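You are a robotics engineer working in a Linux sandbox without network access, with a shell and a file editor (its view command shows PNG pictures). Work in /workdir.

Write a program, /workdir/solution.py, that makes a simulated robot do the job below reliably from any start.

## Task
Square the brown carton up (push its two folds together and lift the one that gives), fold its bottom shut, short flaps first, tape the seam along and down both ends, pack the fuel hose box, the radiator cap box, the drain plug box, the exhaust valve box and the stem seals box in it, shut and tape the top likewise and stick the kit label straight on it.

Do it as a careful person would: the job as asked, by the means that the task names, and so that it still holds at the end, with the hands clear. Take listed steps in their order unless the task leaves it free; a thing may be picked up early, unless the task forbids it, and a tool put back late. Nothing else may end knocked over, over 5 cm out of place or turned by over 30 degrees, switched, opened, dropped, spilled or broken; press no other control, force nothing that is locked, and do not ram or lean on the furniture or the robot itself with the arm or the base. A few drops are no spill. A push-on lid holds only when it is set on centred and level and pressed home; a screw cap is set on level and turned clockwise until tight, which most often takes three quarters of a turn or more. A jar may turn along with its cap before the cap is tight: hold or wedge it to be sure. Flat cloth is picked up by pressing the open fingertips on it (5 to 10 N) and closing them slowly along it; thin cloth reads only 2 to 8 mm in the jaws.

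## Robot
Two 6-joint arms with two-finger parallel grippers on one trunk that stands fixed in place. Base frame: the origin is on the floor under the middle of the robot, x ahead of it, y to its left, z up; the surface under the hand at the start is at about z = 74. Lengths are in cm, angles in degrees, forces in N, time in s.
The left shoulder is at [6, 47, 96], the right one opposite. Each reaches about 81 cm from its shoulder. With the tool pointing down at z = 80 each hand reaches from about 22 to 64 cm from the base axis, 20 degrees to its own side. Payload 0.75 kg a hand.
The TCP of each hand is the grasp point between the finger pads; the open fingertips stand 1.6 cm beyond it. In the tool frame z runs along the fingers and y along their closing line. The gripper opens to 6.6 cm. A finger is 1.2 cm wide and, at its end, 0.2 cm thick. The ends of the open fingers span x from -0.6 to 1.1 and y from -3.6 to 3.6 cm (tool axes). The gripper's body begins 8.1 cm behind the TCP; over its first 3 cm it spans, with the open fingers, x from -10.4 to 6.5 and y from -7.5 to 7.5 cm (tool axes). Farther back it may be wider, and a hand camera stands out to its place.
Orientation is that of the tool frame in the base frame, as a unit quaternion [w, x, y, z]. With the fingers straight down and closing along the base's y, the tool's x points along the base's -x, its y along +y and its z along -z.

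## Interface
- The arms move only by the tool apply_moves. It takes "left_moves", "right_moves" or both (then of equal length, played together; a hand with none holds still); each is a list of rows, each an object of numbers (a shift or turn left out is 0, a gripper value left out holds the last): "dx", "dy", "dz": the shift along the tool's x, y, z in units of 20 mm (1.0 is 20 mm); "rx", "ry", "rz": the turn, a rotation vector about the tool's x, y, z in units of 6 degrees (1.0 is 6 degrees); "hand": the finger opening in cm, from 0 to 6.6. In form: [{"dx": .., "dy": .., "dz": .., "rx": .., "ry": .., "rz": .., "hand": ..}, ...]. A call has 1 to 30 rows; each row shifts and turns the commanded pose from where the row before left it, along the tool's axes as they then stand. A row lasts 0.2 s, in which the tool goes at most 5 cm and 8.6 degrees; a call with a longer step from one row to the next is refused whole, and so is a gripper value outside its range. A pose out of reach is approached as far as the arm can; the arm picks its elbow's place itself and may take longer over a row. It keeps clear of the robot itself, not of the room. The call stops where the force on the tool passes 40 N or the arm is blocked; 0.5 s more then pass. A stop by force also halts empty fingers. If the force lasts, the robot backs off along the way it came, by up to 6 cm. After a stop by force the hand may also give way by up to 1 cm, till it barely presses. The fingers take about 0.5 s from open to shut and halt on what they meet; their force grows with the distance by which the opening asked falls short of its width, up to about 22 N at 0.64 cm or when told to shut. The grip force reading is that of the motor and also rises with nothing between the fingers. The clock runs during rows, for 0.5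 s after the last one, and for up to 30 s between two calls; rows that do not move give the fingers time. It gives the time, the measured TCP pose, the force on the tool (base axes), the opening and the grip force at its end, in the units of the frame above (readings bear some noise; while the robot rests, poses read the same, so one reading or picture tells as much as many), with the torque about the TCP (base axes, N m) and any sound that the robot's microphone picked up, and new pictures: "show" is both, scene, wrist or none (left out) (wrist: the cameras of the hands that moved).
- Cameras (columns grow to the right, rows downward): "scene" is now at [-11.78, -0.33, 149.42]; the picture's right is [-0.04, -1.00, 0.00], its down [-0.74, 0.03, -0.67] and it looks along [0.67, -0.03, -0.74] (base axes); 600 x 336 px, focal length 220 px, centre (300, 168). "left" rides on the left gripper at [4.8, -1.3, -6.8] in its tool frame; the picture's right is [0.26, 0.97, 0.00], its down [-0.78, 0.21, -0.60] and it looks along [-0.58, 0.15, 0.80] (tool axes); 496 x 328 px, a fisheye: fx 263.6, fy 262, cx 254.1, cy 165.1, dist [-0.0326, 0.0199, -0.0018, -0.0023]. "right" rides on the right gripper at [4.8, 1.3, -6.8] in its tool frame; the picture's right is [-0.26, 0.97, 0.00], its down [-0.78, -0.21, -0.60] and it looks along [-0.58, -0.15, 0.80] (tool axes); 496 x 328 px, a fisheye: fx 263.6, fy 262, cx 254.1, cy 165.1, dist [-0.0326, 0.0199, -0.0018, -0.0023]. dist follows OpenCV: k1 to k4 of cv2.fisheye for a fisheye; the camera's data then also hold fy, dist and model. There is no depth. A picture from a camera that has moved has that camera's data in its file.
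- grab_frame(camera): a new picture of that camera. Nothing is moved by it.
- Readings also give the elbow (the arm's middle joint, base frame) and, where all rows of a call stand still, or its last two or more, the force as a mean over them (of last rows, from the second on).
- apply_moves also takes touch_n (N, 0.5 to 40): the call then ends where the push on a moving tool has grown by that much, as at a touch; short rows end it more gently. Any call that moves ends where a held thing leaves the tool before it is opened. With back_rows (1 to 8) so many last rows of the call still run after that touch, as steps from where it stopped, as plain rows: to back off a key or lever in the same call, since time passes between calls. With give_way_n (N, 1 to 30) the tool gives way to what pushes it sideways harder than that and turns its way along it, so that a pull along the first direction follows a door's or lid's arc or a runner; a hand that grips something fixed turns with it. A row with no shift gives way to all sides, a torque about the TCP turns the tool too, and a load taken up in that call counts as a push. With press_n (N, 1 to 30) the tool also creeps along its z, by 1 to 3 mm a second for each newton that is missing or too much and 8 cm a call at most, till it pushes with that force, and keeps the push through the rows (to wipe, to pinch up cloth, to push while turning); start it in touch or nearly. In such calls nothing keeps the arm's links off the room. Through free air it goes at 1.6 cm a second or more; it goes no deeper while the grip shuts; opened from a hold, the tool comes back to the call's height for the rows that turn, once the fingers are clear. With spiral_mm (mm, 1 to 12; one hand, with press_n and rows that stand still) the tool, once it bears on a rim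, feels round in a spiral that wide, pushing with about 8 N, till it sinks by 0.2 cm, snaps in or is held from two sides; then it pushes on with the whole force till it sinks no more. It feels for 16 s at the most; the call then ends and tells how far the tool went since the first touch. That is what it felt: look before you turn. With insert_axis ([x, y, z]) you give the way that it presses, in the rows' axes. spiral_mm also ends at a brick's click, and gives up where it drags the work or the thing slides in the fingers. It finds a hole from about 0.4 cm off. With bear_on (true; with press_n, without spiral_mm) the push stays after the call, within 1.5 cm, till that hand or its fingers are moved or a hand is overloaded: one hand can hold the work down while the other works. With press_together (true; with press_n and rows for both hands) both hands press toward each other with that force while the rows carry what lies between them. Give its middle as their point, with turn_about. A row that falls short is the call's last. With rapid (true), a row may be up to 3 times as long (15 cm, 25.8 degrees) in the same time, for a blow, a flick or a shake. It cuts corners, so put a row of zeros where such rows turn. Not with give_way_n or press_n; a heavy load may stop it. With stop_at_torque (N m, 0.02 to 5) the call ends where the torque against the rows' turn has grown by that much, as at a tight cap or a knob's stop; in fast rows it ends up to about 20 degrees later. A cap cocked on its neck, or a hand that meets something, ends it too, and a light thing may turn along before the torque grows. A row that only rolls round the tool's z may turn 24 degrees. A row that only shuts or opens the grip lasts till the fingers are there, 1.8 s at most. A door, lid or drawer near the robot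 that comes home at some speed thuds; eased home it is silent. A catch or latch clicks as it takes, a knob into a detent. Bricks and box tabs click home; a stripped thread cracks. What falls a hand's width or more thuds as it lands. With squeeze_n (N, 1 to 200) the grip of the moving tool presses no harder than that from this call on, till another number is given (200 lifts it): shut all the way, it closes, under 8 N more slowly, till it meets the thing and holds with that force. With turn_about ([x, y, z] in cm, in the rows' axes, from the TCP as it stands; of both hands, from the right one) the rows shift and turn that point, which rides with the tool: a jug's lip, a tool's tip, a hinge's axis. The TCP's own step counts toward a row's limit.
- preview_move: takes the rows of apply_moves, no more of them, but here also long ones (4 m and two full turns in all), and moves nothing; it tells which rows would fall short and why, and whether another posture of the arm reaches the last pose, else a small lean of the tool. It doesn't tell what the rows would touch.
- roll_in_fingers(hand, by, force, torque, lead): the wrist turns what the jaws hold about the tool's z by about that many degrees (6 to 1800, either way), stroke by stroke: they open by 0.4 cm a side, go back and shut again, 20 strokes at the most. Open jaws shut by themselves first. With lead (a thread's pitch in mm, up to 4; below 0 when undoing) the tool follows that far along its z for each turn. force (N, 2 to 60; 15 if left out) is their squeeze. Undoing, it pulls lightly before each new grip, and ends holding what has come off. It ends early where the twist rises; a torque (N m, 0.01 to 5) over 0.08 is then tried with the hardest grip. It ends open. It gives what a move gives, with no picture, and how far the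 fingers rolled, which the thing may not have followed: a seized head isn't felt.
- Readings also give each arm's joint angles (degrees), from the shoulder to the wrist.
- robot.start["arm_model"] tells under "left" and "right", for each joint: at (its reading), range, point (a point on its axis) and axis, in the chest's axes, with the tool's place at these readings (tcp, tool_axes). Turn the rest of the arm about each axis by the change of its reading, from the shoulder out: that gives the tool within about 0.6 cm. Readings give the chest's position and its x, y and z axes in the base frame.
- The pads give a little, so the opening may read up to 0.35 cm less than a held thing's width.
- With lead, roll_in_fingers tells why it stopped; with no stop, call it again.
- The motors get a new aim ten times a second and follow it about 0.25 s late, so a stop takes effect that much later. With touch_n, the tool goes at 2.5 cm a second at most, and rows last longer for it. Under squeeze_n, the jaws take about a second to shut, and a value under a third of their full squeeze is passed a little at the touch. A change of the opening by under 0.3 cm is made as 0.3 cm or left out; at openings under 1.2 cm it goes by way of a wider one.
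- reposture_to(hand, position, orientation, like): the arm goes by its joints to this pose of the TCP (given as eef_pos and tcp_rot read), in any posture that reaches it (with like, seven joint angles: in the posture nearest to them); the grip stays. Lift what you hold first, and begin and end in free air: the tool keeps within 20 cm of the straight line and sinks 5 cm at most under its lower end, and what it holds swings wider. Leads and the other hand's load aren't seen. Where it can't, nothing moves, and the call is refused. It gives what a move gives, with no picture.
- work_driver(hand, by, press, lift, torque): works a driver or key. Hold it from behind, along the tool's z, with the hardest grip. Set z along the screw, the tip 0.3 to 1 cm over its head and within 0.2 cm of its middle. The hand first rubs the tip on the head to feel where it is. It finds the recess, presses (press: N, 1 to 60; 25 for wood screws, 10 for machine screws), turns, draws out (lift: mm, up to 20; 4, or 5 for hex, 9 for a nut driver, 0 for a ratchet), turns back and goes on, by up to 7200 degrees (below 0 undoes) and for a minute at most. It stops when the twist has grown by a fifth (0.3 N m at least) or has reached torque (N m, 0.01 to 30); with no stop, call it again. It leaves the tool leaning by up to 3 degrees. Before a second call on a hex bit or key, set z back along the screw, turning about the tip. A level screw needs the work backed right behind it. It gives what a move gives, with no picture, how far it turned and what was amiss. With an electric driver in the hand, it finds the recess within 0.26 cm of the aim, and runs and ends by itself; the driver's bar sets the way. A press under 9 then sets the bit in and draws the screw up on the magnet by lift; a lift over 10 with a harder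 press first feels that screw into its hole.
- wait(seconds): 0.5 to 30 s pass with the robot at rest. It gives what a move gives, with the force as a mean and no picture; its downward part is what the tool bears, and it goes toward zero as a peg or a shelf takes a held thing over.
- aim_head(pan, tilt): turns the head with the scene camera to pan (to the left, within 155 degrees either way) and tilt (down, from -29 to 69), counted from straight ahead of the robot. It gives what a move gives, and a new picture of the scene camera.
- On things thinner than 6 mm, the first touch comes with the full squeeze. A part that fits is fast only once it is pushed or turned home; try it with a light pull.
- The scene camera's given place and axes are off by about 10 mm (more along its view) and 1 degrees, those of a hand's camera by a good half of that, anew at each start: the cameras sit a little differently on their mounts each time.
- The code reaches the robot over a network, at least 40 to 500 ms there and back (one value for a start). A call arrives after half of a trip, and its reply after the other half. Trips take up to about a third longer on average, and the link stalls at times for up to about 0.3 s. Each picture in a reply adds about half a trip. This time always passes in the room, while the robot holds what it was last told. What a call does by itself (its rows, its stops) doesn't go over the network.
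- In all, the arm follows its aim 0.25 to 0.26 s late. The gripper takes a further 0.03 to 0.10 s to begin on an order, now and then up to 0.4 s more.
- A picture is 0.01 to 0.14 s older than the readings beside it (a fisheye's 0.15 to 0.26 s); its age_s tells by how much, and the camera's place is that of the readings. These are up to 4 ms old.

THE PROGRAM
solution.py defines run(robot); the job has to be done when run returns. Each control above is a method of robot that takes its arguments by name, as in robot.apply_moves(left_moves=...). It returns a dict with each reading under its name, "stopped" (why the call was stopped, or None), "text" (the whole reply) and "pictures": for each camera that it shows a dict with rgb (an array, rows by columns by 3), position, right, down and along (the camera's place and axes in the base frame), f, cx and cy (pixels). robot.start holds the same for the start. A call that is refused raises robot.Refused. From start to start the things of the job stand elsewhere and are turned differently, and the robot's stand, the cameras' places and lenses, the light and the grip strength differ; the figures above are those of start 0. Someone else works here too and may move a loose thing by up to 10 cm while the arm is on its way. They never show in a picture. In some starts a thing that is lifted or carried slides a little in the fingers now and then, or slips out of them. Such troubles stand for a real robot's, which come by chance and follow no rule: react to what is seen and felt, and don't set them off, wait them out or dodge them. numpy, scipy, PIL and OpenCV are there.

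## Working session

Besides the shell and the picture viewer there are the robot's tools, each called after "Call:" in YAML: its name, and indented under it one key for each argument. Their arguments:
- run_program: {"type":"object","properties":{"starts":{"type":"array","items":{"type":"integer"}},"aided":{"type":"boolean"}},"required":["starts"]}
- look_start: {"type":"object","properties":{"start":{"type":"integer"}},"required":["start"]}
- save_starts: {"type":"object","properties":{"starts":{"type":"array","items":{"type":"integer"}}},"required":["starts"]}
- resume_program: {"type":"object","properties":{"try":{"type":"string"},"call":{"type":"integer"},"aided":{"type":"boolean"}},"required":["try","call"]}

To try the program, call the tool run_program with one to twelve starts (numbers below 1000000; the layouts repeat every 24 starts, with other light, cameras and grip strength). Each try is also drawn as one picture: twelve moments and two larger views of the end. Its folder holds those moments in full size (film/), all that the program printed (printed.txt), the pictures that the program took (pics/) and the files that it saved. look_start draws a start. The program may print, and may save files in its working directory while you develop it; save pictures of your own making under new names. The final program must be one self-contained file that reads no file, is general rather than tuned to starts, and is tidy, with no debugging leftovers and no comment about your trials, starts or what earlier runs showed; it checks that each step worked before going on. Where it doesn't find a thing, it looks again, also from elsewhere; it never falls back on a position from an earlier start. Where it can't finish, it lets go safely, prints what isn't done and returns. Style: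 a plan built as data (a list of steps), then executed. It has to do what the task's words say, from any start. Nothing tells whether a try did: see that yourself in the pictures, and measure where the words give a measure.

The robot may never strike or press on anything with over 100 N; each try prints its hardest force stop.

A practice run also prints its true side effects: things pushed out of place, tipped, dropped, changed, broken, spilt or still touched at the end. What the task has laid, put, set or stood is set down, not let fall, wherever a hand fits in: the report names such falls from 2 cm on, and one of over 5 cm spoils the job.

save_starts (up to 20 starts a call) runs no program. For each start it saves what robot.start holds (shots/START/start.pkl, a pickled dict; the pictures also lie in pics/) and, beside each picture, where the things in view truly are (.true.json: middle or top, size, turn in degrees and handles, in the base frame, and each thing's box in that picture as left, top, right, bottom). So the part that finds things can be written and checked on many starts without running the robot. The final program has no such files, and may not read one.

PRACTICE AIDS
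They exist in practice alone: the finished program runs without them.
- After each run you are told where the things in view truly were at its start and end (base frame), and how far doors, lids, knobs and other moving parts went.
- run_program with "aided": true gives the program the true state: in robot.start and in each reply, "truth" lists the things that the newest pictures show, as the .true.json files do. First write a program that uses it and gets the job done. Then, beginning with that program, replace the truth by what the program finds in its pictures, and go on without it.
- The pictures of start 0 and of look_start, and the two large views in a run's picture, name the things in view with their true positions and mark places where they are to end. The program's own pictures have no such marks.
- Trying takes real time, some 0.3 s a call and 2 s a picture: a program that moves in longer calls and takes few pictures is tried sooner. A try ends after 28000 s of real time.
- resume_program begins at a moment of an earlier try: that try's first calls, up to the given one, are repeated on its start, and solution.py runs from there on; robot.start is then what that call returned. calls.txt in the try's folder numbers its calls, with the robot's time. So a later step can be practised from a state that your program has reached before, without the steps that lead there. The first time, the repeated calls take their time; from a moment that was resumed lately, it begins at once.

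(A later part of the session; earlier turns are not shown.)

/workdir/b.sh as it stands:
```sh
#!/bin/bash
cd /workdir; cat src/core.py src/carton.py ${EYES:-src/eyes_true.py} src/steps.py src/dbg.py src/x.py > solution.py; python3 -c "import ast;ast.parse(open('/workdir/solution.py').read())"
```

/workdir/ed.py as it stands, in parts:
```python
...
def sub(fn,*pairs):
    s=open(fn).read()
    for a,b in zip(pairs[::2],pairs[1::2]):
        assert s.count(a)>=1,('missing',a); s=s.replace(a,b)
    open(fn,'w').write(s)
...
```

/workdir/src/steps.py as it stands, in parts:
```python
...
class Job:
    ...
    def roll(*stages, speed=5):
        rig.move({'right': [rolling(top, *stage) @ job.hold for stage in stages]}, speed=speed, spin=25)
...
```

```bash
cd /workdir; cat src/carton.py src/eyes_true.py src/dbg.py src/x.py
```

```text
# ---------------------------------------------------------------- the carton

LENGTH, WIDTH, CARD, FLAP = 24.0, 17.0, 0.35, 8.6
WALLS = ('front', 'right', 'back', 'left')
HINGE_HEIGHT = {'front': 5.08, 'back': 5.08, 'right': 4.7, 'left': 4.7}
ENDS = {'bottom': -1, 'top': 1}


class Carton:
    """Own axes: x toward the left wall, y from front to back, z from bottom to top; origin in the middle."""

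    def __init__(self, pose, square=90.0, flaps=None):
        self.pose, self.square = pose, square
        self.flaps = {(wall, end): 0.0 for wall in WALLS for end in ENDS} | (flaps or {})

    def wall(self, name):
        """Own-axes middle, direction along, outward normal and length of a wall."""
        side = vec(-cos(self.square), sin(self.square), 0)
        middle, along, length = {'front': (-side * WIDTH / 2, X, LENGTH), 'back': (side * WIDTH / 2, -X, LENGTH),
                                 'left': (X * LENGTH / 2, side, WIDTH), 'right': (-X * LENGTH / 2, -side, WIDTH)}[name]
        out = np.cross(along, Z)
        return middle + out * CARD / 2, along, out, length

    def flap(self, name, end):
        """Own-axes middle of the hinge, direction along it, direction to the free edge and length of a flap."""
        middle, along, out, length = self.wall(name)
        angle = self.flaps[name, end]
        return middle + Z * ENDS[end] * HINGE_HEIGHT[name], along, Z * ENDS[end] * cos(angle) - out * sin(angle), length - 0.6


class Eyes:
    def __init__(self, rig):
        self.rig = rig

    def carton(self, guess):
        tr(self.rig)
        return true_carton(self.rig)

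    def boxes(self):
        snap(self.rig)
        return {name: true_pose(self.rig, name) for name in BOXES}

    def gun(self):
        return true_gun(self.rig, Pose([35, -25, 76.9], frame(Z, y=-Y)))

    def label(self):
        return true_pose(self.rig, 'kit label')

    def on_table(self, points):
        return points[:, 0].min() > 30 and points[:, 1].max() < max(58, self.label().p[1] + 95)

    def held_gun(self, hold):
        snap(self.rig)
        H = true_gun(self.rig, self.rig.pose('right') @ hold.inv()).inv() @ self.rig.pose('right')
        print('hold', H.p, turn_vector(hold.R.T @ H.R))
        return H

import pickle, glob, os, sys, types, copy, traceback
np.set_printoptions(precision=1, suppress=True, linewidth=200)
KNOWN = ('stopped','text','clock','truth','pictures','chest position','chest axes','head pan, tilt','stops so far')
def rep(g, tag, hands=HANDS):
    print(tag, end=' ')
    for h in ([hands] if isinstance(hands,str) else hands):
        print(f'{h[0]} e', g.lag(h).round(1), 'F', g.force(h).round().astype(int), 'w%.1f' % g.opening(h), end='  ')
    print(g.heard, g.reply['stopped'] or '')
def truth(g):
    return {n.replace('brown carton ', ''): t for n, t in g.robot.truth.items()}
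def snap(g, *cams):
    for c in cams or ('scene',): g.robot.grab_frame(camera=c)
def _key(r): return (r['clock'], tuple(r['left_eef_pos']), tuple(r['right_eef_pos']))
class Spy:
    def __init__(s, robot):
        s._r = robot; s.start = s.last = robot.start; s.Refused = robot.Refused; s.n = 0; s.job = None; s.step = 0
        s.truth = {t['name']: t for t in robot.start.get('truth', [])}
    def __reduce__(s): return (int, ())
    def dump(s):
        with open('state3.pkl', 'ab') as f: pickle.dump((_key(s.last), s.n, s.step, s.truth, pickle.dumps(s.job)), f)
    def __getattr__(s, name):
        f = getattr(s._r, name)
        def call(**kw):
            r = f(**kw); s.n += 1
            if 'left_eef_pos' in r: s.last = r
            if r.get('stopped') and 'touch_n' not in kw: print('   !! stop at call', s.n, r['stopped'][11:75])
            if 'short' in r.get('text', ''): print('   !! short at call', s.n, [l[-110:] for l in r['text'].split('\n') if 'short' in l])
            new = {t['name']: t for t in r.get('truth', [])}
            if sum('carton' in n for n in new) >= 4: s.truth = {n: t for n, t in s.truth.items() if 'carton' not in n}
            s.truth.update(new)
            return r
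        return call
def mark(job, name=''):
    spy = job.rig.robot; spy.dump(); print(f'@{spy.n} t{spy.last["clock"]:.0f} {name}')
def states(fn):
    with open(fn, 'rb') as f:
        while True:
            try: yield pickle.load(f)
            except EOFError: break
def picklable():
    m = types.ModuleType('sol'); m.__dict__.update(globals()); sys.modules['sol'] = m
    for v in list(globals().values()):
        if isinstance(v, type) and v.__module__ == Spy.__module__ and v is not Spy: v.__module__ = 'sol'
def run(robot):
    picklable()
    spy = Spy(robot); job = None
    if robot.start['clock'] > 0:
        k = _key(robot.start); best = None
        for fn in sorted(glob.glob('../*/state3.pkl'))[::-1][:400]:
            for e in states(fn):
                d = abs(e[0][0] - k[0]) * 0.01 + np.abs(np.array(e[0][1:]) - np.array(k[1:])).sum()
                if best is None or d < best[0] - 1e-9: best = (d, e, fn)
            if best and best[0] < 1e-6: break
        print('resumed', best[0], best[1][1:3], best[2])
        _, spy.n, spy.step, spy.truth, blob = best[1]; job = pickle.loads(blob); job.rig.robot = spy
    spy.job = job = job or Job(spy)
    try:
        while spy.step < len(PLAN) and not PLAN[spy.step][0].startswith(UNTIL):
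            name, action, *args = PLAN[spy.step]
            action(job, *args); spy.step += 1; mark(job, name)
        extra(job)
    except Trouble as e: print('TROUBLE', e, [f'{l.name}:{l.lineno}' for l in traceback.extract_tb(e.__traceback__)][1:])
    finally: print('END call', spy.n, ' ' * 3000)

def true_carton(g):
    T = truth(g) if not isinstance(g, dict) else g
    sq = [T[w + ' wall']['now'] if w != 'back' else 180 - T['back wall']['now'] for w in WALLS if w + ' wall' in T]
    fl = {(w, e): T[f'{w} {e} flap']['now'] for w in WALLS for e in ENDS if f'{w} {e} flap' in T}
    c = Carton(Pose(), sq[0] if sq else 90, fl); A = []; B = []
    if 'brown carton' in T: A.append(c.wall('front')[0]); B.append(T['brown carton']['centre'])
    for w in WALLS:
        if w + ' wall' in T: A.append(c.wall(w)[0]); B.append(T[w + ' wall']['centre'])
    for (w, e) in fl:
        h, al, d, _ = c.flap(w, e); t = T[f'{w} {e} flap']
        A += [h, h + d * FLAP / 2]; B += [t['pivot'], t['centre']]
    if len(A) < 4: return None
    A = np.array(A); B = np.array(B)
    R = Rotation.align_vectors(B - B.mean(0), A - A.mean(0))[0].as_matrix()
    c.pose = Pose(B.mean(0) - R @ A.mean(0), R); c.res = np.abs(c.pose @ A - B).max(); c.seen = fl; c.sq_seen = bool(sq)
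    return c
def cstr(c):
    seen = getattr(c, 'seen', c.flaps)
    f = lambda e: ' '.join(f'{w[0]}{c.flaps[w, e]:.0f}' for w in WALLS if (w, e) in seen and abs(c.flaps[w, e]) > 2)
    return f'p {c.pose.p} yaw {heading(c.pose.R[:,0]):.0f} tilt {np.degrees(np.arccos(np.clip(c.pose.R[2,2],-1,1))):.0f} sq {c.square:.0f} B[{f("bottom")}] T[{f("top")}]'
def tr(g, *names):
    snap(g); T = truth(g); c = true_carton(g)
    s = cstr(c) if c else 'no carton'
    for n in names:
        if n in T: s += f' | {n[:8]} ' + ' '.join(str(v) for k, v in T[n].items() if k in ('centre', 'yaw', 'tilt'))
    print('     T:', s)
def true_gun(g, guess):
    t=truth(g).get('red tape gun')
    if not t: return None
    def f(x):
        P=Pose(guess.p+x[:3],turn_matrix(x[3:])@guess.R)
        m=-P.R[:,1]
        return np.r_[P@[5,14.1,0]-t['centre'],P@[3.3,23.4,0]-t['handles'][0],0.1*wrap(heading(m)-t['yaw'])*np.hypot(*m[:2]),0.1*(np.degrees(np.arccos(P.R[2,2]))-t['tilt']),x[3:]*0.002]
    x=least_squares(f,np.zeros(6)+.01).x
    return Pose(guess.p+x[:3],turn_matrix(x[3:])@guess.R)
def true_pose(g, name):
    t = truth(g).get(name)
    return t and Pose(t['centre'], rot(Z, t['yaw']))
UNTIL = 'zzz'
def extra(job): pass
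TRACE = {}
_move = Rig.move
LEANS = []
def _traced(s, paths, **k):
    try: return _traced2(s, paths, **k)
    finally:
        if LEANS and max(l for h, l in LEANS) > 3: print('   lean', max(LEANS, key=lambda e: e[1]), [f'{l.name}:{l.lineno}' for l in traceback.extract_stack()][-2], file=sys.__stdout__ if 'dry' in sys.argv[0] else None)
        LEANS.clear()
def _traced2(s, paths, **k):
    who = [l.name for l in traceback.extract_stack() if l.name in TRACE]
    if not who or k.get('rest'): return _move(s, paths, **k)
    every = TRACE[who[-1]]; paths = {h: p if isinstance(p, list) else [p] for h, p in paths.items()}
    for i in range(0, max(map(len, paths.values())), every):
        part = {h: p[i:i + every] for h, p in paths.items() if len(p) > i}
        ok = _move(s, part, **k); hd = s.heard; snap(s); c = true_carton(s)
        print(f'#{s.robot.n}', ' '.join(f'{h[0]}{s.lag(h).round(1)}' for h in part), hd, watch(s, c))
        if not ok: return False
    return True
Rig.move = _traced
def watch(g, c):
    job = g.robot.job
    if g.load['right'] and hasattr(job, 'hold') and c:
        P = true_gun(g, g.pose('right') @ job.hold.inv()); Q = deck(c).inv() @ P
        return f'roller {Q.p} lean {heading((Q.R[2,1], Q.R[0,1])):.0f} c {c.pose.p[:2]} ' + cstr(c).split(' sq ')[1]
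    return cstr(c) if c else ''
UNTIL='zzz'; TRACE={'roll':1}
```

```bash
cd /workdir; cat src/steps.py
```

```text
# ---------------------------------------------------------------- the steps

BOXES = {'fuel hose box': (10, 4.5, 4), 'radiator cap box': (6.2, 5.5, 4), 'drain plug box': (9, 4.8, 2.6),
         'exhaust valve box': (10.5, 2.8, 2.8), 'stem seals box': (6, 4.5, 2.2)}
SIDE = {'left': 1, 'right': -1}
OPEN = 6.6
PARKED = {hand: Pose([22, 64 * s, 102], rot(Z, 30 * s) @ DOWN) for hand, s in SIDE.items()}
READY = {hand: Pose([32, 32 * s, 102], DOWN) for hand, s in SIDE.items()}


def leaning(toward, tilt, camera=-1):
    """The tool pointing down and `toward` a level direction, its camera under it (-1) or over it (1)."""
    return frame(toward * sin(tilt) - Z * cos(tilt), x=camera * (toward * cos(tilt) + Z * sin(tilt)))


class Job:
    def __init__(self, robot):
        self.rig = Rig(robot)
        self.eyes = Eyes(self.rig)
        self.carton = None

    def see_carton(self, expected=None):
        self.carton = self.eyes.carton(expected or self.carton)
        return self.carton


def survey(job):
    rig = job.rig
    for hand in HANDS:
        rig.anchor(hand, PARKED[hand])
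    rig.robot.aim_head(pan=0, tilt=57)
    job.see_carton()
    job.boxes = job.eyes.boxes()
    rig.move({'right': Pose([40, -40, 100], DOWN)}); snap(rig, 'right'); rep(rig, 'look')
    job.gun, job.label = job.eyes.gun(), job.eyes.label()
    print(job.gun.p, heading(job.gun.R[:, 1]), job.label.p)


def footing(carton):
    """The level frame on the table under the carton, its y toward the left wall."""
    return Pose([*carton.pose.p[:2], TABLE], rot(Z, heading(carton.pose.R[:, 0]) - 90))


def outside(points, pose, size):
    """How far the nearest of the points lies outside a block (negative inside)."""
    beyond = np.abs(pose.inv() @ points) - np.asarray(size) / 2
    return (np.linalg.norm(np.maximum(beyond, 0), axis=-1) + np.minimum(beyond.max(-1), 0)).min()


def rim(name):
    """Points around a box, just over its foot."""
    length, width, height = BOXES[name]
    return np.array([(x * length / 2, y * width / 2, 1 - height / 2) for x in np.linspace(-1, 1, 5) for y in (-1, 0, 1)])


FINGERS = np.array([(x * (0.85 + 0.36 * up), y * (3.6 + 0.45 * up), TIP - up)
                    for up in (0, 1.5, 3, 4.5) for x in (-1, 0, 1) for y in (-1, 1)])


def box_grip(job, name):
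    """The handiest way to take a box with the left hand, in the box's axes, and how awkward it is."""
    box, (length, width, height) = job.boxes[name], BOXES[name]
    best = np.inf, None
    for flip, shift, tilt, lean, skew in product((0, 180), (0, -length / 5, length / 5), (0, 15, -15, 30, -30, 45, -45),
                                                 (0, 4 * height, -4 * height), (0, 10, -10, 20, -20)):
        cost = abs(shift) / 2 + abs(tilt) / 10 + abs(lean) / 2 + abs(skew) / (OPEN - width)
        if cost < best[0]:
            grip = tip_at([shift, 0, max(-0.4, height / 2 - 2.2)], rot(Z, flip + skew) @ rot(X, lean) @ rot(Y, tilt) @ DOWN)
            q = joints_for('left', box @ grip)
            if joint_room(q) > 5:
                room = min([outside(box @ grip @ FINGERS, job.boxes[other], BOXES[other]) for other in job.boxes if other != name] + [1.2])
                best = min(best, (cost + 8 * (1.2 - room) + abs(q[5]) / 400, grip), key=lambda option: option[0])
    return best


def take_box(job, name):
    """Lifts a box off the table; returns the grip on it."""
    rig = job.rig
    for _ in range(4):
        grip = box_grip(job, name)[1]
        at = job.boxes[name] @ grip
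        rig.move({'left': swing('left', rig.aim['left'], at.back(6) + 4 * Z) + [at.back(5)]}, grip={'left': OPEN})
        snap(rig, 'left'); job.boxes[name] = true_pose(rig, name)
        if at.gap(job.boxes[name] @ grip)[0] < 2:
            at = job.boxes[name] @ grip
            rig.move({'left': [at.back(5), at]}, speed=8)
            rig.grip({'left': 0}, squeeze_n=10)
            rig.move({'left': at + 8 * Z}, speed=10)
            if abs(rig.opening('left') - BOXES[name][1]) < 0.5:
                straight = frame(grip.R[:, 2] * vec(1, 0, 1), y=Y * np.sign(grip.R[1, 1]))
                return Pose(straight @ grip.R.T @ grip.p, straight)
        rig.move({'left': at + 10 * Z}, grip={'left': OPEN})
        job.boxes = job.eyes.boxes()
    raise Trouble(f'the {name} could not be picked up')


def stretch(pose):
    return np.hypot(*(pose.p - SHOULDER['left'])[:2])


def free_spot(job, name, grip, border):
    """The nearest place left of the border where a box can stand apart from the others."""
    spots = [Pose([x, y, TABLE + BOXES[name][2] / 2], rot(Z, yaw))
             for x in range(28, 62, 2) for y in range(34, 72, 2) for yaw in (0, 90, 180, 270)]
    spots.sort(key=lambda spot: -spot.p[1] + 0.3 * spot.p[0] + spot.gap(job.boxes[name])[1] / 30)
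    for apart in (4.5, 3.5, 2.5):
        for spot in spots:
            edge = spot @ rim(name)
            if (edge[:, 1].min() > border and job.eyes.on_table(edge) and stretch(spot) < 56
                    and all(outside(edge, job.boxes[other], BOXES[other]) > apart for other in job.boxes if other != name)
                    and joint_room(joints_for('left', spot @ grip)) > 15):
                return spot
    raise Trouble(f'there is no room on the table for the {name}')


def make_room(job):
    rig = job.rig
    job.site = Pose([44, max(job.gun.p[1] + 30, job.label.p[1] + 39, -2), TABLE])
    border = max(job.site.p[1] + 27, 33)
    for _ in range(12):
        cost = {name: box_grip(job, name)[0] for name in job.boxes}
        astray = [name for name, box in job.boxes.items() if (box @ rim(name))[:, 1].min() < border - 1 or stretch(box) > 58]
        if not astray:
            return rig.move({'left': swing('left', rig.aim['left'], READY['left'])})
        name = min(astray, key=cost.get)
        grip = take_box(job, name)
        job.boxes[name] = free_spot(job, name, grip, border)
        at = job.boxes[name] @ grip
        rig.move({'left': swing('left', rig.aim['left'], at + 8 * Z) + [at + 2 * Z]})
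        rig.move({'left': at}, speed=5)
        rig.grip({'left': OPEN})
        rig.move({'left': at + 10 * Z})
        if job.boxes[name].gap(job.eyes.boxes()[name])[0] > 1: print(job.boxes[name].p); tr(rig, name)
    raise Trouble('the boxes are still in the way')


def slide_flat(job):
    rig = job.rig
    here = footing(job.see_carton())
    hold = {hand: tip_at([0, 14 * s, 0.3], leaning(-s * Y, 18)) for hand, s in SIDE.items()}
    rig.move({hand: here @ hold[hand] + 12 * Z for hand in HANDS}, grip=dict.fromkeys(HANDS, OPEN))
    rig.move({hand: here @ hold[hand] for hand in HANDS}, speed=8); rep(rig, 'press')
    rig.move({hand: job.site @ hold[hand] for hand in HANDS}, speed=6, spin=15); rep(rig, 'drag')
    rig.move({hand: job.site @ hold[hand] + 12 * Z for hand in HANDS}); print('site', job.site.p)
    job.carton.pose = job.site @ here.inv() @ job.carton.pose


def at_left_fold(ground, angle):
    tilt, height = (np.interp(angle, (20, 55, 88), stages) for stages in ((10, 25, 49), (-0.1, 0.8, 1.8)))
    return ground @ tip_at([0, 21.6, height], leaning(-Y, tilt))


def right_fold(angle):
    return vec(0, -3.5 - WIDTH * cos(angle), WIDTH * sin(angle))


def lying(ground, square):
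    """The carton on its front wall, opened this far from lying flat around `ground`."""
    return Carton(ground @ Pose([0, WIDTH / 2 * (1 - cos(square)), WIDTH / 2 * sin(square) + CARD], frame(X, x=Y)), square)


def break_open(job):
    """Pushes the flat carton's two folds together and lifts the right one."""
    rig = job.rig
    for tilt in (36, 42, 30, 38):
        ground = footing(job.see_carton())

        def hands(angle, push):
            return {'left': at_left_fold(ground, angle),
                    'right': ground @ tip_at(right_fold(angle) + vec(0, push, np.interp(angle, (50, 80), (-0.2, -1.5))),
                                             leaning(Y, np.interp(angle, (60, 95), (tilt, 48))))}
        push = -2.0
        rig.move({hand: pose + 10 * Z for hand, pose in hands(0, push).items()}, grip={'left': OPEN, 'right': 3.5}, squeeze_n=200)
        rig.move(hands(0, push), speed=8)
        for _ in range(4):
            strain = (rig.lag('left') - rig.lag('right')) @ ground.R[:, 1]
            if strain < 1.7:
                push += 2.6 - 1.1 * strain
                rig.move(hands(0, push), speed=4); rep(rig, push)
        rig.move(through([hands(angle, push - ease) for angle, ease in [(5, 0), (10, 0), (18, 0.5), (30, 1.3), (45, 1.8), (60, 2)]]), speed=4)
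        opened = job.see_carton(lying(ground, 60)).square > 30
        if opened:
            rig.move(through([hands(angle, push - 2.3) for angle in (75, 88, 98)]), speed=5); rep(rig, 98); tr(rig)
        back = (85, 70, 55, 40, 25, 20) if opened else (40, 20, 5)
        rig.move(through([hands(angle, push - 3.5) for angle in back] + [hands(back[-1], -3)]), speed=10)
        rig.move({hand: [rig.aim[hand] + vec(0, s, 9), READY[hand]] for hand, s in SIDE.items()})
        job.carton = lying(ground, 27 if opened else 2)
        if opened:
            return
    raise Trouble('the flat carton does not open')


def flap_grips(top, angle, skew=0.0):
    """The hands' poses that hold both upper short flaps at this angle, the walls `skew` off square."""
    grips = {}
    for hand, s in SIDE.items():
        lean = 0 if hand == 'left' else (heading(top.R[:, 0]) % 360 - 90) / 3
        wall = top @ Pose(on_flap(hand, 'short', 0, 0, 0), rot(Z, skew) @ rot(Y, -s * angle))
        grips[hand] = wall @ Pose([0, 0, 7.2], rot(X, -lean) @ frame(-Z, x=Y))
    return grips


def through(stages):
    return {hand: [stage[hand] for stage in stages] for hand in stages[0]}


def stand_up(job):
    rig = job.rig
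    carton = job.see_carton()
    ground = Pose(carton.pose @ carton.wall('front')[0], footing(carton).R)
    hinge = ground @ Pose([-HINGE_HEIGHT['back'], 4.5 - WIDTH * cos(carton.square), WIDTH * sin(carton.square) + CARD])

    def holding(hinge, rise, pitch):
        return hinge @ Pose(6.8 * vec(-cos(rise), 0, sin(rise)), frame(rot(Y, pitch) @ rot(Z, -35) @ X, x=Y))
    hook = holding(hinge, 0, 38) + vec(1.2, 0, 1.2)
    rig.move({'left': swing('left', rig.aim['left'], hook + vec(-3.6, 0, 7))}, grip={'left': OPEN})
    rig.move({'left': [hook + -3.6 * X, hook]}, speed=8); rep(rig, 'in', 'left'); tr(rig)
    rig.move({'left': holding(hinge, 0, 0).turned(ground.R[:, 1], 17, ground @ ((FLAP + HINGE_HEIGHT['front']) * X))}, speed=8); tr(rig)
    rig.grip({'left': 0}, squeeze_n=200); rep(rig, 'grip', 'left'); tr(rig)
    for x, z, rise in [(39, 22.5, 30), (40, 24, 60), (42, 21.5, 82), (42, 18.8, 90)]:
        rig.move({'left': holding(Pose([x, -1, TABLE + z]), rise, rise)}, speed=8, spin=25); tr(rig)
    rig.grip({'left': OPEN})
    rig.move({'left': [rig.aim['left'] + vec(0, 6, 5.5), READY['left'] + 6 * Z]})
    job.carton = Carton(Pose([37, 0, 87.6], frame(-Z, x=Y)), 36)


def true_up(job):
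    rig, over = job.rig, 43
    for _ in range(4):
        top = take_short_flaps(job, 'bottom')
        rig.move(through([flap_grips(top, -8, skew) for skew in (0, over / 2, over, over / 2, 0)]), spin=20)
        let_go_of_flaps(rig)
        skew = job.see_carton(Carton(job.carton.pose)).square - 90
        if abs(skew) < 4:
            return
        over = 43 - skew if skew < 0 else -25
    raise Trouble('the carton does not stay square')


OUTWARD = {('left', 'short'): X, ('right', 'short'): -X, ('left', 'long'): -Y, ('right', 'long'): Y}


def deck(carton):
    """The level frame between the upper long hinges of the standing carton, its x toward the left hand's end."""
    return Pose(carton.pose.p + HINGE_HEIGHT['front'] * Z, rot(Z, 120 + wrap(heading(carton.pose.R[:, 0]) - 120, 180)))


def on_flap(hand, kind, angle, radius, off=0.5):
    """The point, in the deck's axes, this far from a flap's hinge and off its outer face."""
    out = OUTWARD[hand, kind]
    hinge = out * (LENGTH + CARD) / 2 - CARD * Z if kind == 'short' else out * (WIDTH + CARD) / 2
    return hinge + radius * (Z * cos(angle) - out * sin(angle)) + off * (out * cos(angle) + Z * sin(angle))


def folding_short(hand, angle, off=0.3):
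    """The open jaws astride a short wall, the inner finger on its flap."""
    tilt, radius = (np.interp(angle, (-45, 20, 60, 120), stages) for stages in ((55, 35, 30, 12), (6.5, 6, 5, 4.6)))
    R = rot(X, -15) @ rot(Y, SIDE[hand] * tilt) @ frame(-Z, x=Y)
    return tip_at(on_flap(hand, 'short', angle, radius, off) - 2 * Y + R[:, 1] * SIDE[hand] * OPEN / 2, R)


def fold_short_flaps(job, end, creasing):
    """Folds both in; the `creasing` hands pinch theirs against the wall, so that it stays down."""
    rig = job.rig
    carton = job.see_carton()
    top, first = deck(carton), min(carton.flaps[wall, end] for wall in HANDS)
    start = {hand: top @ folding_short(hand, first, 4) for hand in HANDS}
    rig.move({hand: [start[hand] + 6 * Z, start[hand]] for hand in HANDS}, grip=dict.fromkeys(HANDS, OPEN))
    rig.move({hand: [top @ folding_short(hand, angle) for angle in np.linspace(first, 105, 8)] for hand in HANDS}, speed=8)
    rig.move({hand: [top @ folding_short(hand, 125), top @ tip_at([SIDE[hand] * (LENGTH / 2 - 0.7), -2, -4.2], folding_short(hand, 125).R)]
              for hand in creasing}, speed=6)
    rig.grip(dict.fromkeys(creasing, 1.3), squeeze_n=200); rep(rig, 'pinch'); tr(rig)
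    rig.grip(dict.fromkeys(creasing, OPEN))
    rig.move({hand: [top @ folding_short(hand, angle, 2) for angle in (90, 60, 30)] + [top @ folding_short(hand, 0, 5)] for hand in HANDS})
    carton.flaps.update({(wall, end): 90.0 if wall in creasing else 55.0 for wall in HANDS})
    job.see_carton()


def take_short_flaps(job, end):
    rig = job.rig
    carton = job.see_carton()
    top = deck(carton)
    grips = flap_grips(top, min(-8, np.mean([carton.flaps[wall, end] for wall in HANDS])), ENDS[end] * (90 - carton.square))
    rig.move({hand: [grips[hand].back(6) + 8 * s * Y, grips[hand].back(6), grips[hand]] for hand, s in SIDE.items()}, grip=dict.fromkeys(HANDS, OPEN))
    rig.grip(dict.fromkeys(HANDS, 0), squeeze_n=200); rep(rig, 'flaps')
    require(all(0.1 < rig.opening(hand) < 0.8 for hand in HANDS), 'the short flaps were missed')
    return top


def let_go_of_flaps(rig):
    rig.grip(dict.fromkeys(HANDS, OPEN))
    rig.move({hand: rig.aim[hand].back(6) for hand in HANDS})


def turn_for_taping(job, end):
    rig = job.rig
    here = take_short_flaps(job, end)
    there = Pose([36, max(-8, job.gun.p[1] + 18, job.label.p[1] + 24), here.p[2]], rot(Z, 143))
    rig.move(through([flap_grips(here.toward(there, share), -12) for share in np.linspace(0, 1, 7)]), speed=8, spin=25)
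    let_go_of_flaps(rig)
    job.carton.pose = there @ here.inv() @ job.carton.pose


def folding_long(hand, angle, off=0.5):
    tilt = np.interp(angle, (-40, 10), (55, 42))
    return tip_at(on_flap(hand, 'long', angle, 6, off), rot(Y, 18 * SIDE[hand]) @ leaning(-OUTWARD[hand, 'long'], tilt))


def astride_seam(y, z):
    return tip_at([6.5, y, z], leaning(-X, 42))


def holding_short(inside, z):
    """The right hand's lower finger lying flat on its short flap, this far in from the wall."""
    R = rot(Y, -62) @ frame(-Z, x=Y)
    return tip_at(vec(inside - LENGTH / 2, 4.3, z) + R[:, 1] * OPEN / 2, R)


def fold_long_flaps(job, end):
    rig = job.rig
    carton = job.see_carton()
    first = min(carton.flaps[wall, end] for wall in ('front', 'back'))

    def fold(hands, x):
        top = deck(job.carton) @ Pose(x * X)
        start = {hand: folding_long(hand, first, 4.5) for hand in hands}
        corner = {hand: top @ Pose(start[hand].p + (19 * SIDE[hand] - x) * X, start[hand].R) for hand in hands}
        rig.move({hand: [corner[hand], top @ start[hand]] for hand in hands}, grip=dict.fromkeys(hands, 3))
        rig.move({hand: [top @ folding_long(hand, angle) for angle in np.linspace(first, 90, 8)] + [top @ folding_long(hand, 90, -1.5)]
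                  for hand in hands}, speed=8); rep(rig, 'fold')
    if end == 'bottom':
        fold(HANDS, 0)
    else:
        top = deck(carton)
        rig.move({'right': [top @ holding_short(*at) for at in [(-1, 8), (4, 6), (4.5, 0.5), (4.5, -2)]]}, speed=8)
        rep(rig, 'bar', 'right'); tr(rig)
        fold(['left'], -5)
        rig.move({'right': [top @ holding_short(*at) for at in [(4.5, 2), (-6, 4)]]})
        job.see_carton()
        fold(['right'], -2)
    carton.flaps.update({(wall, end): 90.0 for wall in WALLS})
    top = deck(job.see_carton(carton))
    rig.move({'left': [top @ folding_long('left', angle, 2) for angle in (90, 65, 40)] + [top @ astride_seam(-2.5, 8)]}, grip={'left': OPEN})
    rig.move({'left': [top @ astride_seam(*at) for at in [(-1.8, 4.5), (-0.4, 2.5), (0, 0.5), (0, -1.5)]]}, speed=6); rep(rig, 'hold')
    rig.move({'right': rig.aim['right'] + vec(0, -12, 10)})
    job.see_carton()


def gun_grip(pitch):
    """The hand on the tape gun's handle; the gun's axes: origin in the roller, y to the handle, z along the roller."""
    return Pose([3.3, 17.8, 0], frame([0, -cos(pitch), -sin(pitch)], x=[0, -sin(pitch), cos(pitch)]))


def rolling(top, x, z, lean):
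    """The gun over the seam, its roller at x and z in the deck's axes, leaning ahead."""
    return top @ Pose([x, 0, z], frame(Y, y=[sin(lean), 0, cos(lean)]))


def take_gun(job):
    rig = job.rig
    grip = job.gun @ gun_grip(55)
    rig.move({'right': swing('right', rig.aim['right'], grip.back(10) + 8 * Z) + [grip.back(7)]}, grip={'right': OPEN})
    snap(rig, 'right'); job.gun = job.eyes.gun(); grip = job.gun @ gun_grip(55)
    rig.move({'right': [grip.back(5), grip]}, speed=6)
    rig.grip({'right': 0}, squeeze_n=200); rep(rig, 'gun', 'right')
    rig.load['right'] = 1
    rig.move({'right': grip + 20 * Z}, speed=5)
    job.hold = gun_grip(50)
    rig.move({'right': swing('right', rig.aim['right'], rolling(deck(job.carton), -19, 5, -10) @ job.hold)}, spin=25)


def tape_seam(job):
    rig = job.rig
    top = deck(job.see_carton())
    job.hold = job.eyes.held_gun(job.hold)

    def roll(*stages, speed=5):
        rig.move({'right': [rolling(top, *stage) @ job.hold for stage in stages]}, speed=speed, spin=25)
    roll((-17, 2, -15), (-16.5, -5, -20), speed=8)
    roll((-11, -5, -20), (-11, -1, -20), (-11.8, 1, -20), (-12.5, 3, -20), (-11.3, 2.6, -10), (-11, 0.6, -5), (-3, 0.5, 0))
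    aside = tip_at([0, -6, 0], leaning(Y, 45))
    rig.move({'left': [top @ astride_seam(0, 4), top @ astride_seam(-9, 4), top @ (aside + vec(3, -5, 4))]}, grip={'left': 3})
    rig.move({'left': [top @ aside + 3 * Z, top @ aside + -1.5 * Z]}, speed=6)
    roll((9, 0.5, 30), (12, 0.6, 45), (13.6, 0.6, 58), (12.8, -1, 62), (11.5, -2, 62), (11, -5.3, 62))
    roll((13, -5.3, 40), (16, -5, 25), (20, -3, 25), (24, 1, 20), (22, 10, 0), speed=7)


def lay_gun_down(job):
    rig = job.rig
    top = deck(job.carton)
    rig.move({'left': [rig.aim['left'] + 6 * Z, READY['left']]})
    grip = job.gun @ job.hold
    over = rolling(top, -19, 10, -10) @ job.hold
    rig.move({'right': [over] + swing('right', over, grip + 20 * Z) + [grip + 4 * Z]}, speed=12, spin=25)
    rig.move({'right': grip}, speed=3); rep(rig, 'down', 'right')
    rig.load['right'] = 0
    rig.grip({'right': OPEN})
    rig.move({'right': [grip.back(8), grip.back(10) + 8 * Z]})
    rig.move({'right': swing('right', rig.aim['right'], READY['right'])}); tr(rig, 'red tape gun')


PLAN = [('look over the table', survey),
        ('make room', make_room),
        ('slide the flat carton', slide_flat),
        ('push its folds together', break_open),
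        ('stand it on its head', stand_up),
        ('true it up', true_up),
        ('turn it for taping', turn_for_taping, 'bottom'),
        ('fold the short bottom flaps', fold_short_flaps, 'bottom', HANDS),
        ('fold the long bottom flaps', fold_long_flaps, 'bottom'),
        ('take the tape gun', take_gun),
        ('tape the bottom', tape_seam),
        ('lay the gun down', lay_gun_down)]
```

```bash
cd /workdir; cat show.sh film.sh pic.sh dry.py ed.py t.py tools.py; ls runs | tail -5; cat runs/067_start6/printed.txt | cut -c1-200 | tail -70
```

```text
#!/bin/bash
# show.sh [n pictures] [cols] [grep]: print the last run(s) and make a montage of the last pictures of each
N=$(ls runs | tail -1 | cut -d_ -f1)
for R in runs/${N}_*; do echo "== $R"; cut -c1-170 $R/printed.txt | sed 's/ *$//; s/  */ /g; s/\[ /[/g' | grep -v '^$' | grep -v '^END\|^resumed' | grep -E "${3:-.}" | tail -${L:-45}; done
python3 - "$N" "${1:-8}" "${2:-4}" <<'PY'
import sys,glob
from PIL import Image,ImageDraw
n,cols=int(sys.argv[2]),int(sys.argv[3]); ims=[]
for R in sorted(glob.glob(f'runs/{sys.argv[1]}_*')):
  for f in sorted(glob.glob(R+'/pics/*.png'))[-n:] if n else []:
    im=Image.open(f).convert('RGB')
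    im=im.crop((160,40,440,225)).resize((400,264),Image.LANCZOS) if 'scene' in f else im.rotate(180).resize((400,264),Image.LANCZOS)
    ImageDraw.Draw(im).text((3,3),f[5:],fill=(255,255,0)); ims.append(im)
if ims:
    W=Image.new('RGB',(400*min(cols,len(ims)),264*((len(ims)+cols-1)//cols)))
    for i,im in enumerate(ims): W.paste(im,((i%cols)*400,(i//cols)*264))
    W.save('v/a.png')
PY
#!/bin/bash
# film.sh RUN frames... : montage of film frames
R=$(ls -d runs/$1*|head -1); shift
python3 - $R "$@" <<'PY'
import sys,glob
from PIL import Image,ImageDraw
fs=sorted(glob.glob(sys.argv[1]+'/film/*.png')); fs=[fs[int(i)] for i in sys.argv[2:]] or fs
cols=min(3,len(fs)); W=Image.new('RGB',(400*cols,260*((len(fs)+cols-1)//cols)))
for i,f in enumerate(fs):
    im=Image.open(f).convert('RGB').crop((150,85,490,306)).resize((400,260),Image.LANCZOS); ImageDraw.Draw(im).text((3,3),f[-11:],fill=(255,255,0)); W.paste(im,((i%cols)*400,(i//cols)*260))
W.save('v/a.png')
PY
#!/bin/bash
# pic.sh RUN cols idx... (negative indices into the pictures of the run)
R=$(ls -d runs/$1*|head -1); shift
python3 - $R "$@" <<'PY'
import sys,glob
from PIL import Image,ImageDraw
fs=sorted(glob.glob(sys.argv[1]+'/pics/*.png')); cols=int(sys.argv[2]); fs=[fs[int(i)] for i in sys.argv[3:]]
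W=Image.new('RGB',(400*cols,290*((len(fs)+cols-1)//cols)))
for i,f in enumerate(fs):
    im=Image.open(f).convert('RGB'); im=(im.crop((165,25,455,235)) if 'scene' in f else im.rotate(180)).resize((400,290),Image.LANCZOS); ImageDraw.Draw(im).text((3,3),f[-13:],fill=(255,255,0)); W.paste(im,((i%cols)*400,(i//cols)*290))
W.save('v/a.png')
PY
#!/usr/bin/env python3
# dry.py RUN CALL: kinematic dry run of solution.py from a mark; the eyes return what is expected
import sys,glob,pickle,io,contextlib,traceback
ns={'__name__':'sol'}; exec(compile(open('/workdir/solution.py').read(),'solution.py','exec'),ns); globals().update({k:v for k,v in ns.items() if k[0]!='_'})
picklable()
e=[e for e in states(glob.glob(f'/workdir/runs/{sys.argv[1]}*')[0]+'/state3.pkl') if e[1]==int(sys.argv[2])][-1]
job=pickle.loads(e[4])
if len(sys.argv)>3: job.label.p[1]=-24
class Fake:
    Refused=ValueError
    def __init__(s): s.P=dict(job.rig.sent); s.q={h:joints_for(h,s.P[h]) for h in HANDS}; s.w={h:2.0 for h in HANDS}; s.room=(99,); s.far=(0,); s.start=s.r()
    def r(s):
        d={'clock':0,'stopped':None,'text':'clock','truth':list(e[3].values())}
        for h,P in s.P.items():
            P=job.rig.aim[h]; q=joints_for(h,s.P[h],s.q[h]); s.q[h]=s.q[h] if q is None else q; x,y,z,w=Rotation.from_matrix(P.R).as_quat()
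            d.update({h+'_eef_pos':P.p,h+'_tcp_rot':[w,x,y,z],h+'_joint angles':np.insert(s.q[h],2,0),h+'_force':[0,0,0],h+'_torque':[0,0,0],h+'_gripper_width':s.w[h]})
        return d
    def apply_moves(s,**k):
        at=[f'{l.name}:{l.lineno}' for l in traceback.extract_stack() if l.filename=='solution.py' and l.name not in('call','move','_traced','_traced2','grip')][-1]
        for h in HANDS:
            for r in k.get(h+'_moves',[]):
                s.P[h]=s.P[h]@Pose(2*vec(r['dx'],r['dy'],r['dz']),turn_matrix(6*vec(r['rx'],r['ry'],r['rz']))); s.r(); s.room=min(s.room,(round(joint_room(s.q[h])),h,at,s.q[h].round().tolist()))
        return s.r()
    def reposture_to(s,hand,position,orientation,**k):
        w,x,y,z=orientation; s.P[hand]=Pose(position,Rotation.from_quat([x,y,z,w]).as_matrix()); s.q[hand]=None; return s.r()
    def __getattr__(s,n): return lambda **k: s.r()
f=Fake(); spy=Spy(f); job.rig.robot=spy; ns['mark']=lambda *a:0; ns['tr']=lambda *a:0; ns['require']=lambda *a:0
Eyes.held_gun=Eyes.carton=lambda s,guess,*a,**k: guess
step=e[2]; todo=[]
while step<len(PLAN) and not PLAN[step][0].startswith(UNTIL): todo.append(PLAN[step]); step+=1
for name,action,*args in todo+[('extra',extra)]:
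    f.room=(99,)
    try:
        with contextlib.redirect_stdout(io.StringIO()): action(job,*args)
        if f.room[0]<12: print(name,*f.room)
    except Trouble as x:
        print('DRY FAIL',name,x,[f'{l.name}:{l.lineno} {l.line[:70]}' for l in traceback.extract_tb(x.__traceback__) if l.filename=='solution.py' and l.name not in('move','_command','_traced','_traced2','in_step','swing')]); sys.exit(1)
print('dry ok')
import re,sys
def put(fn, text, before=None):
    """Replaces the top-level defs in `text` by name, or inserts them before `before`."""
    s=open(fn).read()
    for block in re.split(r'\n(?=def |class )', '\n'+text.strip('\n'))[1:]:
        name=re.match(r'(def|class) \w+[(:]',block).group(0); block=block.rstrip('\n')+'\n'
        m=re.search(r'^'+re.escape(name)+r'.*\n(?:(?:[ ].*)?\n)*',s,re.M)
        if m: s=s[:m.start()]+block+('\n\n' if m.end()<len(s) else '')+s[m.end():]
        elif before: i=s.index('\n'+before)+1; s=s[:i]+block+'\n\n'+s[i:]
        else: s=s.rstrip('\n')+'\n\n\n'+block
    open(fn,'w').write(s)
def sub(fn,*pairs):
    s=open(fn).read()
    for a,b in zip(pairs[::2],pairs[1::2]):
        assert s.count(a)>=1,('missing',a); s=s.replace(a,b)
    open(fn,'w').write(s)
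S='/workdir/src/steps.py'; C='/workdir/src/core.py'
import sys,glob,pickle
ns={'__name__':'sol'}; exec(compile(open('/workdir/solution.py').read(),'solution.py','exec'),ns); globals().update({k:v for k,v in ns.items() if k[0]!='_'})
import numpy as np, cv2, json, glob
from scipy.spatial.transform import Rotation as Rot
np.set_printoptions(precision=2,suppress=True,linewidth=170)
def load(f):
    d=json.load(open(f[:-4]+'.json')); d={k:(np.array(v) if isinstance(v,list) else v) for k,v in d.items()}
    d['rgb']=cv2.imread(f)[:,:,::-1].copy(); return d
def project(c,P):
    P=np.asarray(P,float); Q=(P-c['position'])@np.column_stack([c['right'],c['down'],c['along']])
    if 'dist' in c:
        r=np.hypot(Q[...,0],Q[...,1])+1e-9; t=np.arctan2(r,Q[...,2]); k=c['dist']
        td=t*(1+k[0]*t**2+k[1]*t**4+k[2]*t**6+k[3]*t**8); td=np.where(t>1.4,10,td)
        return np.stack([c['cx']+c['f']*td*Q[...,0]/r,c['cy']+c['fy']*td*Q[...,1]/r],-1)
    return np.stack([c['cx']+c['f']*Q[...,0]/Q[...,2],c['cy']+c['f']*Q[...,1]/Q[...,2]],-1)
def ortho(c,x0,x1,y0,y1,z,s,grid=5):
    xs=x1-np.arange(int((x1-x0)*s))/s; ys=y1-np.arange(int((y1-y0)*s))/s
    P=np.stack([*np.meshgrid(xs,ys,indexing='ij'),np.full((len(xs),len(ys)),z)],-1)
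    uv=project(c,P).astype(np.float32)-0.5
    im=cv2.remap(c['rgb'],uv[...,0],uv[...,1],cv2.INTER_CUBIC)
    if grid:
        for x in range(int(np.ceil(x0/grid))*grid,int(x1)+1,grid):
            r=int((x1-x)*s); im[min(r,len(im)-1),::3]=(0,255,255); cv2.putText(im,str(x),(2,r-2),0,0.4,(0,255,255))
        for y in range(int(np.ceil(y0/grid))*grid,int(y1)+1,grid):
            r=int((y1-y)*s); im[::3,min(r,im.shape[1]-1)]=(0,255,255); cv2.putText(im,str(y),(r+2,12),0,0.4,(0,255,255))
    return im
def save(f,im): cv2.imwrite(f,np.ascontiguousarray(im[:,:,::-1]) if im.ndim==3 else im)
063_start6
064_start6
065_start6
066_start6
067_start6
resumed 0.09000000000000163 (88, 6) ../061_start6/state3.pkl
     T: p [35.3  0.8 87.6] yaw 93 tilt 180 sq 88 B[r-4 l-2] T[]
flaps l e [-0.1  0.1  0. ] F [0 1 4] w0.3  r e [-0.   0.1 -0.1] F [1 0 4] w0.3   
@94 t169 turn it for taping
     T: p [36.2 -8.3 87.6] yaw 145 tilt 180 sq 87 B[r-4 l-3] T[]
   lean ('right', 12) fold_short_flaps:618
   !! stop at call 99 row 1 (left hand): the held thing left the tool; the commanded p
pinch l e [-0.2 -0.2  0.5] F [-2 -2 10] w1.2  r e [ 0.4 -0.4  0.3] F [-2 -6  1] w1.3   
     T: p [36.4 -8.7 87.7] yaw 145 tilt 180 sq 89 B[r164 l167] T[]
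   lean ('right', 7) fold_short_flaps:624
     T: p [36.1 -8.2 87.6] yaw 144 tilt 180 sq 88 B[r108 l107] T[]
@106 t184 fold the short bottom flaps
     T: p [36.1 -8.2 87.6] yaw 144 tilt 180 sq 88 B[r108 l107] T[]
fold l e [ 0.  -0.6  2.8] F [ 2 -1 15] w2.9  r e [0.2 0.5 2.1] F [-1 -2 16] w2.9   
     T: p [36.3 -7.9 87.6] yaw 149 tilt 180 sq 88 B[f91 r96 b90 l98] T[b2]
hold l e [ 0.1 -0.3  2.7] F [-8 10 25] w6.6  r e [0.3 0.5 2.1] F [-2 -6 20] w2.9   
     T: p [35.9 -8.6 87.6] yaw 149 tilt 180 sq 88 B[f85 r96 b90 l98] T[f5 b-3]
@115 t208 fold the long bottom flaps
gun r e [-0.2  0.   0.1] F [-1  0  5] w2.2   
@122 t231 take the tape gun
     T: p [35.9 -8.7 87.6] yaw 149 tilt 180 sq 88 B[f85 r96 b90 l98] T[f5]
hold [ 3.  17.2  0.1] [ 2.9  1.9 -0.7]
#126 r[-0.  -0.  -0.5]  roller [-16.9   0.2   1.6] lean -15 c [35.9 -8.7] 88 B[f85 r96 b90 l98] T[f5]
#128 r[-0.2  0.  -0.3]  roller [-16.5  -0.3  -5. ] lean -20 c [35.9 -8.7] 88 B[f85 r96 b90 l98] T[f5]
#130 r[ 0.7 -1.1 -0.3]  roller [-13.6   0.2  -5.8] lean -15 c [35.9 -8.7] 88 B[f85 r96 b90 l98] T[]
#132 r[ 0.9 -0.8 -0.1] heard: rip roller [-13.6  -0.1  -1.7] lean -15 c [35.9 -8.7] 88 B[f85 r96 b90 l98] T[f5]
#134 r[ 0.3 -0.2  0.2]  roller [-13.1  -0.4   0.9] lean -17 c [35.9 -8.7] 88 B[f84 r96 b90 l98] T[f5]
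#136 r[0.  0.  0.1]  roller [-13.   -0.3   3. ] lean -18 c [35.9 -8.7] 88 B[f84 r96 b90 l98] T[f5]
#138 r[-0.  -0.1 -0.2]  roller [-11.3  -0.1   2.2] lean -10 c [35.9 -8.6] 88 B[f85 r96 b90 l98] T[f5]
#140 r[-0.2 -0.1  1. ] heard: rip roller [-10.8  -0.3   1.3] lean -6 c [35.9 -8.6] 88 B[f90 r96 b90 l98] T[f5]
#142 r[-0.1 -0.1  1.5] heard: rip, rip roller [-2.8 -0.4  1.4] lean -1 c [35.9 -8.6] 88 B[f90 r96 b90 l98] T[f5]
#146 r[ 0.2 -0.1  1.2] heard: rip roller [5.1 2.1 1.5] lean 38 c [36.1 -8.5] 88 B[f90 r96 b90 l98] T[]
#148 r[0.1 0.1 0.8]  roller [8.5 1.8 1.4] lean 51 c [36.1 -8.4] 88 B[f90 r96 b90 l98] T[]
#150 r[0.  0.1 0.5] heard: snap roller [10.3  2.   1.4] lean 64 c [36.1 -8.4] 88 B[f90 r96 b90 l98] T[]
#152 r[-0.1  0.1  1.1]  roller [9.  1.9 1.4] lean 71 c [36.1 -8.4] 88 B[f90 r96 b90 l98] T[]
#154 r[-0.2  0.1  1.6]  roller [7.6 2.1 1.4] lean 72 c [36.1 -8.4] 88 B[f90 r96 b90 l98] T[]
#156 r[-0.1  0.3  1.6]  roller [5.9 4.2 1.7] lean 85 c [36.1 -8.5] 88 B[f90 r96 b90 l98] T[]
#158 r[0.4 0.  2.7]  roller [5.  4.6 1.9] lean 66 c [36.  -8.6] 88 B[f90 r96 b90 l98] T[]
#160 r[ 0.7 -0.2  3.1]  roller [5.9 5.3 1.9] lean 55 c [35.9 -8.9] 88 B[f90 r96 b90 l98] T[]
#162 r[0.3 0.2 1.5]  roller [11.2  5.5  1.9] lean 52 c [35.8 -8.9] 88 B[f90 r96 b90 l98] T[]
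#164 r[-0.2  0.2  0.2]  roller [23.5  3.3 -0.4] lean 17 c [35.9 -8.7] 88 B[f90 r96 b90 l98] T[]
#166 r[-0.1  0.2  0.2]  roller [22.4  3.2  9.1] lean -3 c [35.9 -8.7] 88 B[f90 r96 b90 l98] T[]
@166 t278 tape the bottom
down r e [-0.  -0.2 -0. ] F [-3  2  0] w2.2   
     T: p [35.8 -8.9 87.6] yaw 149 tilt 180 sq 88 B[f90 r96 b90 l98] T[] | red tape [36.8, -48.3, 76.9] 93.0 0
@175 t309 lay the gun down
END call 175                                                                                                                                                                                            
```

View /workdir/start0/pics/000_scene.png

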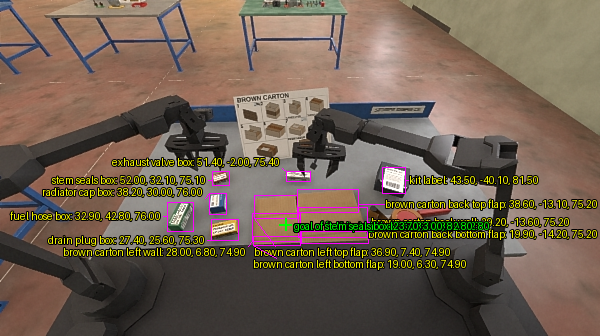

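```bash
cd /workdir; ls runs/067_start6/pics | grep png | tr '\n' ' '; ls runs/067_start6/film; ./pic.sh 067 3 17 18 19 20 21 22
```

```text
119_scene.png 126_scene.png 135_scene.png 138_scene.png 139_scene.png 144_scene.png 148_scene.png 150_right.png 157_scene.png 158_scene.png 160_scene.png 162_scene.png 164_scene.png 166_scene.png 168_scene.png 170_scene.png 172_scene.png 174_scene.png 176_scene.png 181_scene.png 183_scene.png 185_scene.png 187_scene.png 189_scene.png 191_scene.png 193_scene.png 195_scene.png 197_scene.png 199_scene.png 201_scene.png 211_scene.png 00_159s.png
01_170s.png
02_184s.png
03_208s.png
04_232s.png
05_238s.png
06_243s.png
07_261s.png
08_266s.png
09_271s.png
10_278s.png
11_309s.png
```

View /workdir/v/a.png

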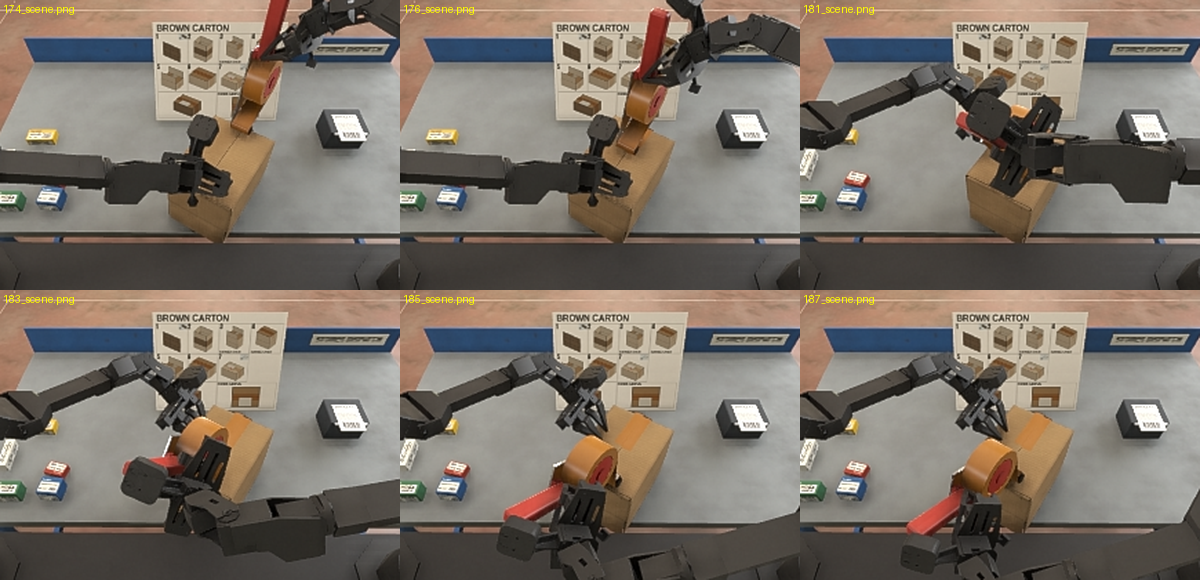

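```bash
cd /workdir; python3 - <<'E'
from ed import *
sub(S,"roll((9, 0.5, 30), (12, 0.6, 45), (13.6, 0.6, 58), (12.8, -1, 62), (11.5, -2, 62), (11, -5.3, 62))",
"roll((4, 0.7, 2), (11.3, 0.7, 4), (12, 2.2, 15), (13.6, 2, 60), (13.4, -0.3, 62), (11.8, -1.5, 62), (11.3, -5.3, 62))",
"(-11, 0.6, -5), (-3, 0.5, 0))","(-11, 0.7, -3), (-3, 0.7, 0))")
E
./b.sh; ./dry.py 067 122
```

```text
dry ok
```

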